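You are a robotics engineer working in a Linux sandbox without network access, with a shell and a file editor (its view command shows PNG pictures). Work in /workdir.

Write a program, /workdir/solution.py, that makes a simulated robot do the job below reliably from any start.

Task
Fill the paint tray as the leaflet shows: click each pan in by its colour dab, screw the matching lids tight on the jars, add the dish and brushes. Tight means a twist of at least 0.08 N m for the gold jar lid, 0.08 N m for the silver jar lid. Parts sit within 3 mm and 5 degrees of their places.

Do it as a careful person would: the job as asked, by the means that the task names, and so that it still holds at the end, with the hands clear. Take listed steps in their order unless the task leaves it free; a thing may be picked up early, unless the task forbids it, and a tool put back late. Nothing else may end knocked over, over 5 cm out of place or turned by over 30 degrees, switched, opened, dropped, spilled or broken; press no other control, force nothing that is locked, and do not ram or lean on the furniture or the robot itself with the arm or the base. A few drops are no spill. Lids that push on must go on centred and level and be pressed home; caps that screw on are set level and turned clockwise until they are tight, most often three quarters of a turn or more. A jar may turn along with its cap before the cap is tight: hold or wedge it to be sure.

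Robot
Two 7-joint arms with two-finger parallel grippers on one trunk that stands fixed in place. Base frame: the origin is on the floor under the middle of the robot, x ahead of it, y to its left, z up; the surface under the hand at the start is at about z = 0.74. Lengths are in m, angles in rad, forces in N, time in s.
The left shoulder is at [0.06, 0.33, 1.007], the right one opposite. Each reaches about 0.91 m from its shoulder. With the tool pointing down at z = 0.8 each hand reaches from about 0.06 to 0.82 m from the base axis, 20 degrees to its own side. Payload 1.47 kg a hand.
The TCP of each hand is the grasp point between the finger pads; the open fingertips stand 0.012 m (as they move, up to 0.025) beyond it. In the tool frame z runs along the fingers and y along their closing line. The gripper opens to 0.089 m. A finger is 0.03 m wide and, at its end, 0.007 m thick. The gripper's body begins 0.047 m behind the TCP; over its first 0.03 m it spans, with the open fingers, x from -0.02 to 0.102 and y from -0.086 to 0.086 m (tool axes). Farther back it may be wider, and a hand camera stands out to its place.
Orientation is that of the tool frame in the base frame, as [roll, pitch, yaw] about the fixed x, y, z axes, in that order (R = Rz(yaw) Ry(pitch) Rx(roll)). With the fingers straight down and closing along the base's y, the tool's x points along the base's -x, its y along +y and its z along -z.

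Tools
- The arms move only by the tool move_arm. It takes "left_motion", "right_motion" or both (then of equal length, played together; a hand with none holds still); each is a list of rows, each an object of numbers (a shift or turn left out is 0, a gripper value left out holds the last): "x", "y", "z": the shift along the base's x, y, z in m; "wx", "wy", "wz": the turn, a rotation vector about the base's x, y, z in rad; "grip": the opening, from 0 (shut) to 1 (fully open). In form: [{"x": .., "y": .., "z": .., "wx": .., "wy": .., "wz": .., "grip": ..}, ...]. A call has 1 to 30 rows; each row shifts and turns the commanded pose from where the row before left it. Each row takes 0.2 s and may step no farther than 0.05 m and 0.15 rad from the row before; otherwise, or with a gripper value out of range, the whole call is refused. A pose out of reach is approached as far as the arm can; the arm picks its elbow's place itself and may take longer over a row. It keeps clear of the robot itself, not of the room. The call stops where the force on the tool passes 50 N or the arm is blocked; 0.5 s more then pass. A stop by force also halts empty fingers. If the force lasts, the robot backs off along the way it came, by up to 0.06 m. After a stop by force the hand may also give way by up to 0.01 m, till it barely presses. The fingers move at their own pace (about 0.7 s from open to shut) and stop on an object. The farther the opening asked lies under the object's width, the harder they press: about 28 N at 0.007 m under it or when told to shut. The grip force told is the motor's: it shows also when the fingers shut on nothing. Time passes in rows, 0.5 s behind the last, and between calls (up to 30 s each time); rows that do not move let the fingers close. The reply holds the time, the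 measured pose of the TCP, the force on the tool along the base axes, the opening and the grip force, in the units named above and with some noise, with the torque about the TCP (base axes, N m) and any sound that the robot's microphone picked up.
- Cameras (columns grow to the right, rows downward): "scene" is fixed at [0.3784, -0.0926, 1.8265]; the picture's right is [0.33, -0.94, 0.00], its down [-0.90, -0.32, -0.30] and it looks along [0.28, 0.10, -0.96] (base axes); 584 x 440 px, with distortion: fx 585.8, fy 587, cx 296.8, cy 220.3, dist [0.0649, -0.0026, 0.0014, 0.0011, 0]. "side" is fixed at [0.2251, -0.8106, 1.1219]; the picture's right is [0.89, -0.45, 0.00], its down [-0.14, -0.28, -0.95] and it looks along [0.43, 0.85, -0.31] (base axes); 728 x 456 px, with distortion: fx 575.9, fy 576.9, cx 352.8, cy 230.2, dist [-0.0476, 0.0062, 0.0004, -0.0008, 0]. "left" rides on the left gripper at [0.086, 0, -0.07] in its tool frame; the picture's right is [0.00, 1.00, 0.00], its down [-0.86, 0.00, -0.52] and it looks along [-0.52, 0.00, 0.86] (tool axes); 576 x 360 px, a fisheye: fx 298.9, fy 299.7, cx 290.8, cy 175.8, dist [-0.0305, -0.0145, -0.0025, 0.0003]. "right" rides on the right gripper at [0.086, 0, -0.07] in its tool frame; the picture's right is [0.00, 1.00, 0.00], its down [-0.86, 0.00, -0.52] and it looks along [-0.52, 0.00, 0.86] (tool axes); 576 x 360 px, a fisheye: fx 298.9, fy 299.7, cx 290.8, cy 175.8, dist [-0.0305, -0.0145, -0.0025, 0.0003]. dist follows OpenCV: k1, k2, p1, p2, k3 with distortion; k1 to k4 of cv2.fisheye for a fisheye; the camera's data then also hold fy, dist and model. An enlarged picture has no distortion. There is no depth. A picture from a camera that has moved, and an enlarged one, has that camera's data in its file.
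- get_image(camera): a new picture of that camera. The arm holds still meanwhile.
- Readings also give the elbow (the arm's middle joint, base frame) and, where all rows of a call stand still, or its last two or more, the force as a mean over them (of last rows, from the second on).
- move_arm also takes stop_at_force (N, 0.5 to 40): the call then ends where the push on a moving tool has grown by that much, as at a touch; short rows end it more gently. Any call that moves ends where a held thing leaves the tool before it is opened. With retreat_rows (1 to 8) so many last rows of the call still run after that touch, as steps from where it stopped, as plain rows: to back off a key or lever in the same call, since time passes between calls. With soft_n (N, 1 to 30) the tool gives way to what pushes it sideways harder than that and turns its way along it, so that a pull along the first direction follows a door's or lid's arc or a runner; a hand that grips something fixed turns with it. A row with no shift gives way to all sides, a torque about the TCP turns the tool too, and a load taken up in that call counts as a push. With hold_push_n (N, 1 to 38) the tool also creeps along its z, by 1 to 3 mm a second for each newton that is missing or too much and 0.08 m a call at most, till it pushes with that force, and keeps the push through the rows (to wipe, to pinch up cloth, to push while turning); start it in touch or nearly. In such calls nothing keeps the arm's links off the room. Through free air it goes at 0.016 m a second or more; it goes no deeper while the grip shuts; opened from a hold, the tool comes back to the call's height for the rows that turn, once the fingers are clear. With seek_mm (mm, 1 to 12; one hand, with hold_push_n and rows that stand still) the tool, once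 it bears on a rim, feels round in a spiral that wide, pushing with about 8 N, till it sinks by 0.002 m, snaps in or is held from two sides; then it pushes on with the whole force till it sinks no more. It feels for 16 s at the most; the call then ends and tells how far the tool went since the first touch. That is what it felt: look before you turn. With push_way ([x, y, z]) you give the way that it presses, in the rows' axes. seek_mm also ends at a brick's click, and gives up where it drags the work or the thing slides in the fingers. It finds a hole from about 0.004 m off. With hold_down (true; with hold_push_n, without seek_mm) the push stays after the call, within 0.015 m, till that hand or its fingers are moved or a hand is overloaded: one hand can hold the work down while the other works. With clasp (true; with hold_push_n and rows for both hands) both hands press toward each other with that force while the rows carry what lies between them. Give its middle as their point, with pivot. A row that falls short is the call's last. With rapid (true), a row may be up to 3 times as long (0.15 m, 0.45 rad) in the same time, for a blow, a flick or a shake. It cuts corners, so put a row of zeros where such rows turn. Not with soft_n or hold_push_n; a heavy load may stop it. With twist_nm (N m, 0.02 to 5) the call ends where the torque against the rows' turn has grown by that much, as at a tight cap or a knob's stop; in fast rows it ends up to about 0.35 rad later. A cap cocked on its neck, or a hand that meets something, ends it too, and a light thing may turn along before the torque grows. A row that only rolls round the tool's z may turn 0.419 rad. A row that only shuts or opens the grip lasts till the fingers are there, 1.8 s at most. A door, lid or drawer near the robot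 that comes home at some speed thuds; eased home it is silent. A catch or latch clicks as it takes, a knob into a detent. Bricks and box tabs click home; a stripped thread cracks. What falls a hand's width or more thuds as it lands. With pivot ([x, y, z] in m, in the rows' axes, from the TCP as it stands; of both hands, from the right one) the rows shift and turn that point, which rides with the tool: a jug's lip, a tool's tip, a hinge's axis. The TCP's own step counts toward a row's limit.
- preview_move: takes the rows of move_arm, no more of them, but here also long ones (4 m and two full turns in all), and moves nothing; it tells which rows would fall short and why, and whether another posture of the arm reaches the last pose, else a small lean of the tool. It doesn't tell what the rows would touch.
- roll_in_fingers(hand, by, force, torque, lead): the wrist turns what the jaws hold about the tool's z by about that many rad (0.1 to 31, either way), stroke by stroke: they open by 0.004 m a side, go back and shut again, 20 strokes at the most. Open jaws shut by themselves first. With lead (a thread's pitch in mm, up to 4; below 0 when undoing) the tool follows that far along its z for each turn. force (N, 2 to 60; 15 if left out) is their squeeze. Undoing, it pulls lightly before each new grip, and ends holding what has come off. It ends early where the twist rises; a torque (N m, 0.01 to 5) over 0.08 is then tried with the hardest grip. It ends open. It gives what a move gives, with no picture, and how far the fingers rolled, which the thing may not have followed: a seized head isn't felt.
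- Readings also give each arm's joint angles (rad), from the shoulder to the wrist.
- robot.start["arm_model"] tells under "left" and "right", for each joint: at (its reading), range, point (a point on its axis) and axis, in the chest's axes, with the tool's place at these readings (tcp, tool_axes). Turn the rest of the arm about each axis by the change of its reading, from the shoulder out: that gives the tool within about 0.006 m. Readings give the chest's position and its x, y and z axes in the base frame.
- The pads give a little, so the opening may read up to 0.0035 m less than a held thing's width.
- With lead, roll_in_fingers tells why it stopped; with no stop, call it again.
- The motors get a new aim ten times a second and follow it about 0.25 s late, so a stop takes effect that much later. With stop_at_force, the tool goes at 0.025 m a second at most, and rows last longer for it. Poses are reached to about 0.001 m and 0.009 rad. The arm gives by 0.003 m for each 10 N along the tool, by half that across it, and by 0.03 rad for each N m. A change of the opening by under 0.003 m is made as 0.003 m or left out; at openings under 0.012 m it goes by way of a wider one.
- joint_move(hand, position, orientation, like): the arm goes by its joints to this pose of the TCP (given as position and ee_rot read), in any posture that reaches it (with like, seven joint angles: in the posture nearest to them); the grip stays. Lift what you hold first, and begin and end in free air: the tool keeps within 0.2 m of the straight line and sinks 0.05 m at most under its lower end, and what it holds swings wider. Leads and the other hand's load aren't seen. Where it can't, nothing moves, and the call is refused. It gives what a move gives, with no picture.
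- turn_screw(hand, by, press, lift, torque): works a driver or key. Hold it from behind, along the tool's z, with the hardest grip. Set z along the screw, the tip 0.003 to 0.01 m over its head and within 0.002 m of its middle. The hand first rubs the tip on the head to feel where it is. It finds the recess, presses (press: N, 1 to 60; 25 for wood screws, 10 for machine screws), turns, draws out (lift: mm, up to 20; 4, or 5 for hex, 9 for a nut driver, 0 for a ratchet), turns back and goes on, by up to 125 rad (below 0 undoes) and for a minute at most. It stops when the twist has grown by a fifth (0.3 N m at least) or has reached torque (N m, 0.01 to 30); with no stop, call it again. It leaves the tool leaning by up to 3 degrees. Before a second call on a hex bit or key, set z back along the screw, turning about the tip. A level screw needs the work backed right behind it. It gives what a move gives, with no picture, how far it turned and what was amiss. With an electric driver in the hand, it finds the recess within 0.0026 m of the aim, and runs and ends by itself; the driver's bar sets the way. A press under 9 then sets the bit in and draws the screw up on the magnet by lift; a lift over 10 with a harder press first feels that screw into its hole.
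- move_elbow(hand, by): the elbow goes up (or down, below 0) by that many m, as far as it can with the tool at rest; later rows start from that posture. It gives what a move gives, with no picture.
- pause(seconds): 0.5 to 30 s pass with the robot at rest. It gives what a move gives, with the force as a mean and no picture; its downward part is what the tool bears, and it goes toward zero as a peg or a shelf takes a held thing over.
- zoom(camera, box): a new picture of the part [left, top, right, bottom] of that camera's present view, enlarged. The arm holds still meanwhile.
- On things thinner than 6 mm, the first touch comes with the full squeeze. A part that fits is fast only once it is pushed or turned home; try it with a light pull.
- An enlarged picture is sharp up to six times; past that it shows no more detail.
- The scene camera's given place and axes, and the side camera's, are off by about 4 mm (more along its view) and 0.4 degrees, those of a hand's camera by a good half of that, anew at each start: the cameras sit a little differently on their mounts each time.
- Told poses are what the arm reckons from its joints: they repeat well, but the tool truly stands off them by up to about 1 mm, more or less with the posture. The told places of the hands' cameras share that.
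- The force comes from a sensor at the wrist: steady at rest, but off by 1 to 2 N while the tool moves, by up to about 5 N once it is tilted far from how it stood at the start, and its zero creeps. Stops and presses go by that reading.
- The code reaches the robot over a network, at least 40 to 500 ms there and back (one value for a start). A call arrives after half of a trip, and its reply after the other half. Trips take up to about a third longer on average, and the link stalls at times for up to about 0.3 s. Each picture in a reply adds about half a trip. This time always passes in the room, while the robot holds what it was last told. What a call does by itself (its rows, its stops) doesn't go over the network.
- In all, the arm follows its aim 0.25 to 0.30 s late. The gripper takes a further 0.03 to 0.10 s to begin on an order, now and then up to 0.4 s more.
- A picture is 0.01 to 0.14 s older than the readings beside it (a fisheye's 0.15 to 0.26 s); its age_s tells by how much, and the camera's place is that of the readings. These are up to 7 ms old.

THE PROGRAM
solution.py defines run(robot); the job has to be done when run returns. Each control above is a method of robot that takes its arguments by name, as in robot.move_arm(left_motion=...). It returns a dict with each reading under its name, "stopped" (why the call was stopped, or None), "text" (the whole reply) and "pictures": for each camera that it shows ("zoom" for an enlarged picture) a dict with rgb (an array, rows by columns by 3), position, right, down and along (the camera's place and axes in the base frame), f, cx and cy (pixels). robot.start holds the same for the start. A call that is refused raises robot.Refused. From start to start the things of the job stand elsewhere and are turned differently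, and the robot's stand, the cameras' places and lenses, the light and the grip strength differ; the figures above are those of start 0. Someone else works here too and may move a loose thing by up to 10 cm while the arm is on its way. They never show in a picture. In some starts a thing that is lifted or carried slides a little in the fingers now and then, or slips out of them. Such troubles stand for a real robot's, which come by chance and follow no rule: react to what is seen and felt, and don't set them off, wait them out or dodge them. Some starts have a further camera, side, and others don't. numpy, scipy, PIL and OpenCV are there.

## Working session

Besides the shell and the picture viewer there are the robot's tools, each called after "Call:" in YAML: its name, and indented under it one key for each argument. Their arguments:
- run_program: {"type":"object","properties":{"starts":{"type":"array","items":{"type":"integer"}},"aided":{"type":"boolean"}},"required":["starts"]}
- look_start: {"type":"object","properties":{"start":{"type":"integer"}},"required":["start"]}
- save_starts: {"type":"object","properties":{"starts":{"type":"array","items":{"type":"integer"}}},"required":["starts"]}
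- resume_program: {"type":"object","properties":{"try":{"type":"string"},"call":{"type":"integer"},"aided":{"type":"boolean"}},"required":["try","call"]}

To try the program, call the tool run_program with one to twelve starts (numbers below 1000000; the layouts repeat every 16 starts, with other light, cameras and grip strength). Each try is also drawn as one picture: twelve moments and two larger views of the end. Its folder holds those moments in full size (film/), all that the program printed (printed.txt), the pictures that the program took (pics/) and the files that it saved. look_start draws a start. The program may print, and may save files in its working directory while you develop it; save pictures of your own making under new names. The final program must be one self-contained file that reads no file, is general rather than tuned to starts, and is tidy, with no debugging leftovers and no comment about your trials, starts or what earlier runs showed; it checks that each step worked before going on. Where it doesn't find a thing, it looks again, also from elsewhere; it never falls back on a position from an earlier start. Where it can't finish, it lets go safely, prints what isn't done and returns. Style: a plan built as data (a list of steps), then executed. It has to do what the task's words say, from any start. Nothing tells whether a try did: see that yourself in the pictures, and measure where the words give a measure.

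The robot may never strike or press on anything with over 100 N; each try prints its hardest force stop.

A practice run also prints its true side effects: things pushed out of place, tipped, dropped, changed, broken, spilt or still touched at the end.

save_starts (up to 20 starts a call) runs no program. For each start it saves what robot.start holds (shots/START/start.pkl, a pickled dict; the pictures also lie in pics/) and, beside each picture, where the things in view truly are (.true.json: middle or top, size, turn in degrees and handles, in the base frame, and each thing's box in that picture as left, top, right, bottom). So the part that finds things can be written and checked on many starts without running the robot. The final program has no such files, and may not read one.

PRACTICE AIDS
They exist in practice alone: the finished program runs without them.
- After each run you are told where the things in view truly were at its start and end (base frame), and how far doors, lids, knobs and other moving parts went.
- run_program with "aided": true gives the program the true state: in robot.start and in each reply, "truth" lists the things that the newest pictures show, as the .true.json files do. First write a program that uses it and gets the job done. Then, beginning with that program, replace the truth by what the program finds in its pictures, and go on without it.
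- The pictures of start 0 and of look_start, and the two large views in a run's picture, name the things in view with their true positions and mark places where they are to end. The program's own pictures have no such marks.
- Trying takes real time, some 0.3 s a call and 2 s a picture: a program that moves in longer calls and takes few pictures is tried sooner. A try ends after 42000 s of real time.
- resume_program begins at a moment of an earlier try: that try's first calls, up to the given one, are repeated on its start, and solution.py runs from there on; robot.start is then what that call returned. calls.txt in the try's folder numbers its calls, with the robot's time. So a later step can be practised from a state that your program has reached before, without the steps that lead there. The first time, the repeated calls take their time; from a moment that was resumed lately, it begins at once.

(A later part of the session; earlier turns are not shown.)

```bash
cd /workdir && cat src/e_survey.py src/e_track.py
```

```text
# ---------------------------------------------------------------- the survey

AREA = (0.26, 1.0, -0.78, 0.68)  # the part of the table that is surveyed: x from, to, y from, to
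Sighting = namedtuple("Sighting", "kind pose score")


def level_grid(level, pitch=MM):
    """Points of the surveyed area, laid out as seen from above with x up."""
    y, x = np.meshgrid(np.arange(AREA[3], AREA[2], -pitch), np.arange(AREA[1], AREA[0], -pitch))
    return np.dstack([x, y, np.full_like(x, level)])


def top_view(link, camera, tiles, mount=Pose()):
    """Joins enlarged pictures into one view of the table, straight down at a millimetre a pixel."""
    whole, points = View(link.picture(camera), mount), level_grid(TABLE)
    uv = whole.project(points)
    seen = whole.contains(uv)
    rgb = whole.read(uv, sharp=True) * seen[..., None]
    low, high = uv[seen].min(0), uv[seen].max(0)
    counts = np.maximum(1, np.round((high - low) / np.sqrt(np.prod(high - low) / tiles))).astype(int)
    for cell in np.ndindex(*counts):
        first, last = low + (high - low) / counts * cell, low + (high - low) / counts * (np.array(cell) + 1)
        inside = seen & (uv >= first).all(2) & (uv <= last).all(2)
        if inside.mean() > 0.01:
            tile = View(link.picture(camera, [int(v) for v in (*(first - 2), *(last + 3))]), mount)
            sharp = tile.read(tile.project(points), sharp=True)[inside]
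            rgb[inside] = sharp * np.median((rgb[inside] + 1) / (sharp + 1), 0)
    eye = whole.camera.p
    return View(dict(rgb=rgb, position=eye, right=(0, -1, 0), down=(-1, 0, 0), along=(0, 0, -1),
                     f=(eye[2] - TABLE) / MM, cx=(AREA[3] - eye[1]) / MM, cy=(AREA[1] - eye[0]) / MM))


def tint(rgb, base=12):
    """Colour without its brightness, and the brightness, both logarithmic."""
    level = np.log(np.asarray(rgb) + base)
    return level - level.mean(-1, keepdims=True), level.mean(-1, keepdims=True)


def colour_gap(a, b):
    (hue_a, light_a), (hue_b, light_b) = tint(a, 45), tint(b, 45)
    return np.sqrt(((hue_a - hue_b) ** 2).sum(-1) + 0.3 * ((light_a - light_b) ** 2).sum(-1))


def foreground(view):
    """Where an overview does not show bare table."""
    seen = ndimage.minimum_filter(view.rgb.max(2), 9) > 0
    hue, light = tint(view.smooth)
    looks = np.dstack([hue, 0.15 * light])
    wood = np.median(looks[seen], 0)
    bare = (seen & (np.linalg.norm(hue - wood[:3], axis=2) < 0.16)).astype(np.float32)
    total, weight = (cv2.blur(cv2.blur(m, (61, 61)), (61, 61)) for m in (looks * bare[..., None], bare))
    local = (total + 1e-3 * wood) / (weight[..., None] + 1e-3)
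    mask = (seen & (np.linalg.norm(looks - local, axis=2) > 0.11)).astype(np.uint8)
    return cv2.morphologyEx(mask, cv2.MORPH_CLOSE, np.ones((4, 4), np.uint8))


def fringe(view):
    """Where an overview ends."""
    return ndimage.minimum_filter(view.rgb.max(2), 31, mode="constant") == 0


def silhouette(view, bodies, margin=0):
    """Mask of the pixels that convex bodies cover, grown by a margin in pixels."""
    mask = np.zeros(view.rgb.shape[:2], np.uint8)
    for body in bodies:
        ring = cv2.convexHull(view.project(body).round().astype(np.int32))
        cv2.fillConvexPoly(mask, ring, 1)
        if margin:
            cv2.polylines(mask, [ring], True, 1, 2 * margin)
    return mask


def find_tray(view, contents):
    """The pose of the tray with some bodies in it, by its light floor and dark walls, and how well it fits."""
    pitch = 3 * MM
    pattern = np.ones((200, 310), np.float32)
    for part in TRAY:
        pixels = part.corners[:, :2] / MM * [1, -1] + [155, 100]
        cv2.fillConvexPoly(pattern, cv2.convexHull(pixels.astype(np.int32)), 0)
    pattern = cv2.resize(pattern, (103, 67), interpolation=cv2.INTER_AREA)
    points = level_grid(TABLE + FLOOR, pitch)
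    blue = cv2.GaussianBlur(view.read(view.project(points))[..., 2], (0, 0), 0.7)
    size, best = int(np.hypot(*blue.shape)), (-1.0, None)
    for degrees in range(0, 360, 3):
        turn = cv2.getRotationMatrix2D((blue.shape[1] / 2, blue.shape[0] / 2), -degrees, 1)
        turn[:, 2] += (size - np.array(blue.shape[::-1])) / 2
        scores = cv2.matchTemplate(cv2.warpAffine(blue, turn, (size, size)), pattern - pattern.mean(), cv2.TM_CCORR)
        _, score, _, (u, v) = cv2.minMaxLoc(scores)
        if score > best[0]:
            u, v = cv2.invertAffineTransform(turn) @ [u + 51, v + 33, 1]
            best = (score, Pose.flat(*(points[0, 0] - pitch * np.array([v, u, 0])), np.radians(degrees - 90)))
    return fit(view, TRAY, best[1], LEVEL, (4, 2, 1), [best[1](body) for body in contents])


def find_brushes(view, allowed):
    """Poses of the brushes in a part of an overview, found by their long blue handles."""
    hue = tint(view.smooth)[0]
    labels, _ = ndimage.label((hue[..., 2] - hue[..., 0] > 0.25) & allowed)
    points, found = level_grid(TABLE), []
    for k, window in enumerate(ndimage.find_objects(labels)):
        spots = points[window][labels[window] == k + 1]
        if len(spots) < 300 or np.hypot(*labels[window].shape) < 70:
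            continue
        middle = view.lift(spots.mean(0), TABLE + BRUSH_REST + 5 * MM) - 5 * MM * UP
        spread, axes = np.linalg.eigh(np.cov(spots[:, :2].T))
        if spread[0] < (6 * MM) ** 2:
            yaw = np.arctan2(axes[1, 1], axes[0, 1])
            guess = Pose.flat(*middle, yaw) * Pose(-END_FOR_END.p / 2)
            ways = [search(view.crop(way.p, 110), BRUSH.parts, way, 5 * MM, MM) for way in (guess, guess * END_FOR_END)]
            pose, support = fit(view, BRUSH.parts, max(ways, key=lambda way: way[1])[0], reaches=(2, 1))
            if support > 0.4:
                found.append(pose)
    return found


def find_rest(brushes):
    """The plate and the two bars of the brush rest, if two brushes lie on it side by side."""
    if len(brushes) != 2 or np.abs((brushes[0].inv() * brushes[1]).p * [8, 1, 0]).max() > 0.06:
        return {}
    shapes = {"rest": prism(rect(0, 0, 130, 32), -11, -4),
              "first bar": prism(rect(-26, 0, 9, 26), -11, 8), "second bar": prism(rect(26, 0, 9, 26), -11, 8)}
    return {name: np.vstack([pose(shape) for pose in brushes]) for name, shape in shapes.items()}


def explain(view, mask, spot, kinds, level=TABLE):
    """The part that best accounts for the foreground round a spot."""
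    near, best = view.crop(spot, 75), Sighting(None, None, 0.0)
    corner = np.round([view.data["cy"] - near.data["cy"], view.data["cx"] - near.data["cx"]]).astype(int)
    patch = mask[corner[0]:, corner[1]:][:near.rgb.shape[0], :near.rgb.shape[1]]
    for kind in kinds:
        guess = Pose(view.lift(spot, level + kind.size[2] / 2) - kind.size[2] / 2 * UP)
        turns = [0.0] if kind.round else np.arange(0, 2 * np.pi / kind.turns - 0.01, np.radians(12))
        pose = search(near, kind.parts, guess, 9 * MM, 1.5 * MM, turns, count=60)[0]
        pose = fit(near, kind.parts, pose, kind.free, (2, 1), step=MM)[0]
        edges = search(near, kind.parts, pose, 0, MM)[1]
        bodies = [pose(part.corners) for part in kind.parts]
        inner = silhouette(near, bodies) > 0
        ring = silhouette(near, bodies, 6) > silhouette(near, bodies, 2)
        if inner.any() and ring.any():
            score = min(1.0, edges / 0.6) * patch[inner].mean() * (1 - patch[ring].mean())
            best = max(best, Sighting(kind, pose, score), key=lambda sighting: sighting.score)
    return best


def find_leaflet(outline):
    """The leaflet's body, from its outline in an overview: it leans back from its lower edge."""
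    ring = cv2.approxPolyDP((outline / MM).astype(np.float32), 5, True)[:, 0] * MM
    k = (np.roll(ring, -1, 0) - ring)[:, 1].argmin()
    left, right = ring[k], ring[(k + 1) % len(ring)]
    foot = Pose.flat(*(left + right) / 2, TABLE, np.arctan2(*(right - left)[::-1]) + np.pi / 2)
    half = np.linalg.norm(right - left) / 2 + 0.01
    return foot([(x, y, z) for x, z in ((0, 0), (0.15, 0.28), (0.3, 0)) for y in (-half, half)])


def find_parts(view, tray):
    """Sightings of the loose parts on the table, the bodies of the fixtures, and a mask of all that lies loose."""
    points, off_tray = level_grid(TABLE), 1 - silhouette(view, [tray(TRAY_BODY)], 3)
    brushes = find_brushes(view, off_tray > 0)
    fixtures = find_rest(brushes)
    loose = foreground(view) * off_tray
    handles = silhouette(view, [pose(BRUSH.corners) for pose in brushes], 3)
    mask = loose * (1 - handles) * (1 - silhouette(view, fixtures.values(), 3))
    labels, _ = ndimage.label(mask)
    for k in np.flatnonzero(np.bincount(labels.ravel()) > 9000)[1:]:
        outline = footprint(points[labels == k])
        if outline[:, 0].min() > tray.p[0] - 0.05 and 0.3 < np.ptp(outline[:, 1]) < 0.7:
            fixtures["leaflet"] = find_leaflet(outline)
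            mask *= 1 - silhouette(view, [np.c_[outline, np.full(len(outline), TABLE)]], 3)
        mask[labels == k] = 0
    mask = ndimage.binary_fill_holes(mask).astype(np.uint8)
    found = [Sighting(BRUSH, pose, 1.0) for pose in brushes]
    todo = mask * ~fringe(view)
    for _ in range(40):
        depth = cv2.distanceTransform(todo, cv2.DIST_L2, 5)
        row, column = np.unravel_index(cv2.GaussianBlur(depth, (0, 0), 3).argmax(), depth.shape)
        width = depth[row, column] * 2 * MM
        if width < 9 * MM:
            break
        kinds = [kind for kind in (PAN, LID, JAR, DISH) if 0.4 < width / kind.size[:2].min() < 2]
        sighting = explain(view, mask, points[row, column], kinds)
        cv2.circle(todo, (int(column), int(row)), int(0.75 * width / MM), 0, -1)
        if sighting.score > 0.4:
            found.append(sighting)
            todo *= 1 - silhouette(view, [sighting.pose(sighting.kind.corners)], 3)
    sighted = silhouette(view, [sighting.pose(sighting.kind.corners) for sighting in found], 3) > 0
    other = (mask > 0) & ~sighted
    other &= ~ndimage.binary_propagation(fringe(view), mask=other)
    return found, fixtures, ((mask | loose) * sighted + other).astype(np.uint8)


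# ---------------------------------------------------------------- parts that have gone astray

Overview = namedtuple("Overview", "view tray loose placed")
SEARCH_HEIGHTS = (0.004, 0.064)  # between which the middle of such a part may lie
NEUTRAL = 0.4  # the evidence of an edge that speaks neither for nor against a pose


def tray_changes(now, then, added):
    """How much each pixel of the tray differs between two overviews. `added` lists the pose,
    kind and colour of the parts that were placed between them."""
    view = now.view
    inside = silhouette(view, [now.tray(TRAY_BODY)], 2)
    window = ndimage.find_objects(inside)[0]
    spots = level_grid(TABLE)[window]
    spots = view.camera.p + (spots - view.camera.p) * (1 - (FLOOR + 4 * MM) / (view.camera.p[2] - TABLE))
    before = then.view.read(then.view.project((then.tray * now.tray.inv())(spots)))
    before *= np.median((view.smooth[window] + 1) / (before + 1), (0, 1))
    for pose, kind, colour in added:
        inside[silhouette(view, [pose(kind.corners)], 3) > 0] = 0
    for pose, kind, colour in added:
        if kind is PAN:
            paint = silhouette(view, [pose(prism(rect(0, 0, 13, 24), 10.5))])
            inside |= paint
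            before[ndimage.maximum_filter(paint, 5)[window] > 0] = colour
    gaps = [colour_gap(view.smooth[window], np.roll(before, shift, (0, 1))) for shift in grid(*[range(-1, 2)] * 2)]
    changes = np.zeros(inside.shape, np.float32)
    changes[window] = np.clip(np.min(gaps, 0) / 0.12 - 0.6, 0, 1)
    return changes * inside


def blobs(evidence, kind, hint, count=3):
    """Spots of an overview about which evidence of a part gathers, the likeliest first."""
    points = level_grid(TABLE)
    density = cv2.GaussianBlur(evidence, (0, 0), min(8.0, kind.size[:2].mean() / MM / 4))
    nearness = 0.5 + 0.5 * np.exp(-np.linalg.norm((points - hint)[..., :2], axis=2) / 0.08)
    for _ in range(count):
        peak = np.unravel_index((np.minimum(density, 0.6) * nearness + 0.01 * density).argmax(), density.shape)
        near = np.linalg.norm(points - points[peak], axis=2) < np.linalg.norm(kind.size)
        if density[peak] > 0.06:
            labels = ndimage.label((density > 0.3 * density[peak]) & near)[0]
            yield points[labels == labels[peak]].mean(0)
            density[ndimage.maximum_filter(labels == labels[peak], 11)] = 0


class EdgeMap:
    """The edges of a view by direction and place, finely and in coarse cells. Those of known things are neutral."""

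    def __init__(self, view, known, cell, spot):
        scale = view.data["f"] / np.linalg.norm(spot - view.camera.p)
        self.view, self.cell = view, max(1, round(cell * scale))
        gain = (view.smooth.mean(2, keepdims=True) + 25) ** -0.5
        gx, gy = (cv2.Sobel(view.smooth, cv2.CV_32F, dx, 1 - dx, ksize=1) * gain for dx in (1, 0))
        slopes = np.array([np.sqrt(((gx * np.cos(a) + gy * np.sin(a)) ** 2).mean(2)) for a in np.arange(8) * np.pi / 8])
        fine = np.clip((slopes - np.roll(slopes, 4, 0)) / EDGE_STRENGTH - 0.4, 0, 1)
        ridge = slopes >= 0.8 * ndimage.maximum_filter(slopes, (1, 5, 5))
        spoken_for = np.zeros(fine.shape, bool)
        for parts, pose in known:
            spoken_for[self.cells(Outline(view, parts, pose, step=0.5 * MM), pose)] = True
        width = 2 * round(0.8 * MM * scale) + 1
        fine = np.where(ndimage.maximum_filter(spoken_for, (3, width, width), mode="wrap"), NEUTRAL, 1) * fine * ridge
        self.fine = ndimage.maximum_filter(fine, (1, 3, 3)) - NEUTRAL
        coarse = ndimage.maximum_filter(fine, (1, self.cell + 2, self.cell + 2))
        coarse = ndimage.uniform_filter(coarse, (1, self.cell, self.cell))
        coarse = np.where(silhouette(view, view.blind, 4), 0, coarse - NEUTRAL)
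        self.coarse = coarse[:, self.cell // 2::self.cell, self.cell // 2::self.cell].astype(np.float32)

    @staticmethod
    def cells(outline, pose):
        """Direction, row and column of each point of an outline."""
        uv, normal, _ = outline.place(pose)
        column, row = uv.round().astype(int).T
        return np.round(np.arctan2(normal[:, 1], normal[:, 0]) / np.pi * 8).astype(int) % 8, row, column

    def evidence(self, parts, pose):
        outline = Outline(self.view, parts, pose, step=0.7 * MM)
        return (self.fine[self.cells(outline, pose)] * outline.weight).sum() * 0.7 * MM

    def rough_evidence(self, parts, pose, moves, step):
        """The evidence for a pose after each of some moves, which are given in pixels."""
        outline = Outline(self.view, parts, pose, step=step)
        if len(outline.points) == 0:
            return 0.0
        moves = (moves / self.cell).round().astype(int)
        reach = np.abs(moves).max() + 1
        padded = np.pad(self.coarse, ((0, 0), (reach, reach), (reach, reach)))
        windows = np.lib.stride_tricks.sliding_window_view(padded, (2 * reach, 2 * reach), (1, 2))
        way, row, column = self.cells(outline, pose)
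        total = np.tensordot(outline.weight, windows[way, row // self.cell, column // self.cell], 1)
        return total[moves[:, 1] + reach, moves[:, 0] + reach] * step


def attitudes(kind):
    """Rotations that cover all the ways in which a part may lie."""
    if kind is BRUSH:
        angles = grid(np.arange(0, 360, 5), (-18, -12, -6, 0, 6, 12, 18), [0])
    else:
        ups = [(tilt, spin) for tilt in range(0, 181, 18)
               for spin in np.arange(0, 360 / kind.turns, 90 / max(1, round(5 * np.sin(np.radians(tilt)))))]
        angles = [(yaw, tilt, spin) for tilt, spin in ups if spin == 0 or (tilt % 180 and not kind.round)
                  for yaw in range(0, 360 if tilt % 180 else 360 // kind.turns, 15)]
    return Rot.from_euler("ZYZ", angles, degrees=True).as_matrix()


def plain(kind, pose):
    """The same pose, with a round part spun so that its y axis is level."""
    if not (kind.round or kind is BRUSH):
        return pose
    axis = pose.R[:, 2 if kind.round else 0]
    y = unit(np.cross(UP, axis) + [0, 1e-9, 0])
    R = np.c_[np.cross(y, axis), y, axis] if kind.round else np.c_[axis, y, np.cross(axis, y)]
    return Pose(pose(kind.middle) - R @ kind.middle, R)


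def turned_over(kind, pose):
    return pose * Pose(kind.parts[0].corners[:, 2].max() * UP, FLIP)


def paint_shown(views, pose):
    """How plainly the face of a pan that a pose has on top shows paint: by its shade against the white
    walls, or by the ledge that the cake makes along the edges toward the camera."""
    signs, weights = [0.1], [0.5]
    for view in views:
        sight = unit(pose.inv()(view.camera.p) - PAN.size[2] * UP)
        for k in range(4):
            out, along = heading(k * np.pi / 2), heading((k + 1) * np.pi / 2)
            depth, length = PAN.size[k % 2] / 2, PAN.size[1 - k % 2] / 2
            if sight[2] > 0.12 and sight @ out > 0.15:
                across = np.linspace(-min(2.2 * MM, 7 * MM * sight @ out), min(2.2 * MM, 1.4 * depth * sight[2]), 23)
                points = grid(np.linspace(-0.7, 0.7, 15) * length, across) @ [along, unit(np.cross(sight, along))]
                uv = view.project(pose(points + depth * out + PAN_RIM * UP)).reshape(15, 23, 2)
                profile = np.log(np.median(view.read(uv, sharp=True), 0) + 20)
                ledge = (np.abs(np.diff(profile, axis=0)).sum(0) - np.abs(profile[-1] - profile[0])).mean()
                signs.append(min(ledge, 0.4) + 0.6 * max(0.0, (profile[0] - profile[-1]).max() - 0.58))
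                weights.append((sight @ out * sight[2] * length / MM) ** 2)
    return np.average(signs, weights=weights)


def hollow_shown(normal, rim, inside, views, pose):
    """How plainly one face of a part shows a rim round a hollow, by pairs of points on the rim and inside it."""
    signs, weights = [0.17], [0.02]
    for view in views:
        facing = unit(pose.inv()(view.camera.p) - rim.mean(0)) @ normal
        if facing > 0.15:
            outer, inner = (view.read(view.project(pose(ring)), sharp=True) for ring in (rim, inside))
            signs.append(np.median(np.abs(np.log((outer + 20) / (inner + 20)))))
            weights.append(facing ** 2)
    return np.average(signs, weights=weights)


SIDES = np.vstack([grid(np.linspace(-0.7, 0.7, 12), (-1, 1)), grid((-1, 1), np.linspace(-0.6, 0.6, 8))])
RIGHT_WAY_UP = {PAN: paint_shown,  # signs by which to tell a part from its like turned over
                LID: partial(hollow_shown, -UP, prism(circle(33.4), 0), prism(circle(27), 0)),
                DISH: partial(hollow_shown, UP, prism(SIDES * (28.2, 20.2), 16), prism(SIDES * (24.5, 16.5), 16))}


def find_in_space(views, kind, low, high, known, room):
    """The pose of a part that lies anyhow near the line between two points, and the evidence for it.
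    room(points) tells how far points are from everything else."""
    radius = np.linalg.norm(kind.size) / 2
    cell, span, centre = np.clip(radius / 10, 1.8 * MM, 2.8 * MM), 12 * MM + radius / 4, (low + high) / 2
    maps = [EdgeMap(view, known, cell, centre) for view in views]
    candidates = []
    for share in (1 / 6, 1 / 2, 5 / 6):
        anchor, line = low + (high - low) * share, np.arange(-span, span, cell)
        shifts = grid(line, line, np.arange(-1 / 6, 1 / 6, cell / (high - low)[2])) @ [[1, 0, 0], [0, 1, 0], high - low]
        moves = [view.project(anchor + shifts) - view.project(anchor) for view in views]
        for R in attitudes(kind):
            pose = Pose(anchor - R @ kind.middle, R)
            above = shifts[:, 2] > TABLE - cell - pose(kind.corners)[:, 2].min()
            if above.any():
                scores = above * sum(m.rough_evidence(kind.parts, pose, d, 1.3 * cell) + 1 for m, d in zip(maps, moves))
                candidates.append((scores.max(), pose.shifted(shifts[scores.argmax()])))

    def refined(pose, reaches):
        pose = plain(kind, fit(views, kind.parts, pose, FREE, reaches, step=cell / 1.5)[0])
        amiss = max(0.0, abs(room(pose(kind.skin))) / MM - 1.5)
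        return sum(m.evidence(kind.parts, pose) for m in maps) / len(maps) / radius - min(0.15 * amiss, 0.8), pose

    def best(found, count):
        return [pose for _, pose in sorted(found, key=lambda item: -item[0])[:count]]

    poses = best([refined(pose, (cell / MM * 1.3, 1.2)) for pose in best(candidates, 50)], 6)
    flips = [Pose(), kind.spun(np.pi * FREE[3]), kind.spun(np.pi * FREE[5])]
    score, pose = max((refined(pose * flip, (2, 1, 0.6)) for pose in poses for flip in flips), key=lambda item: item[0])
    shown = RIGHT_WAY_UP.get(kind)
    if shown and shown(views, pose) < shown(views, turned_over(kind, pose)):
        pose = refined(turned_over(kind, pose), (1.5, 1, 0.6))[1]
    return pose, score
```

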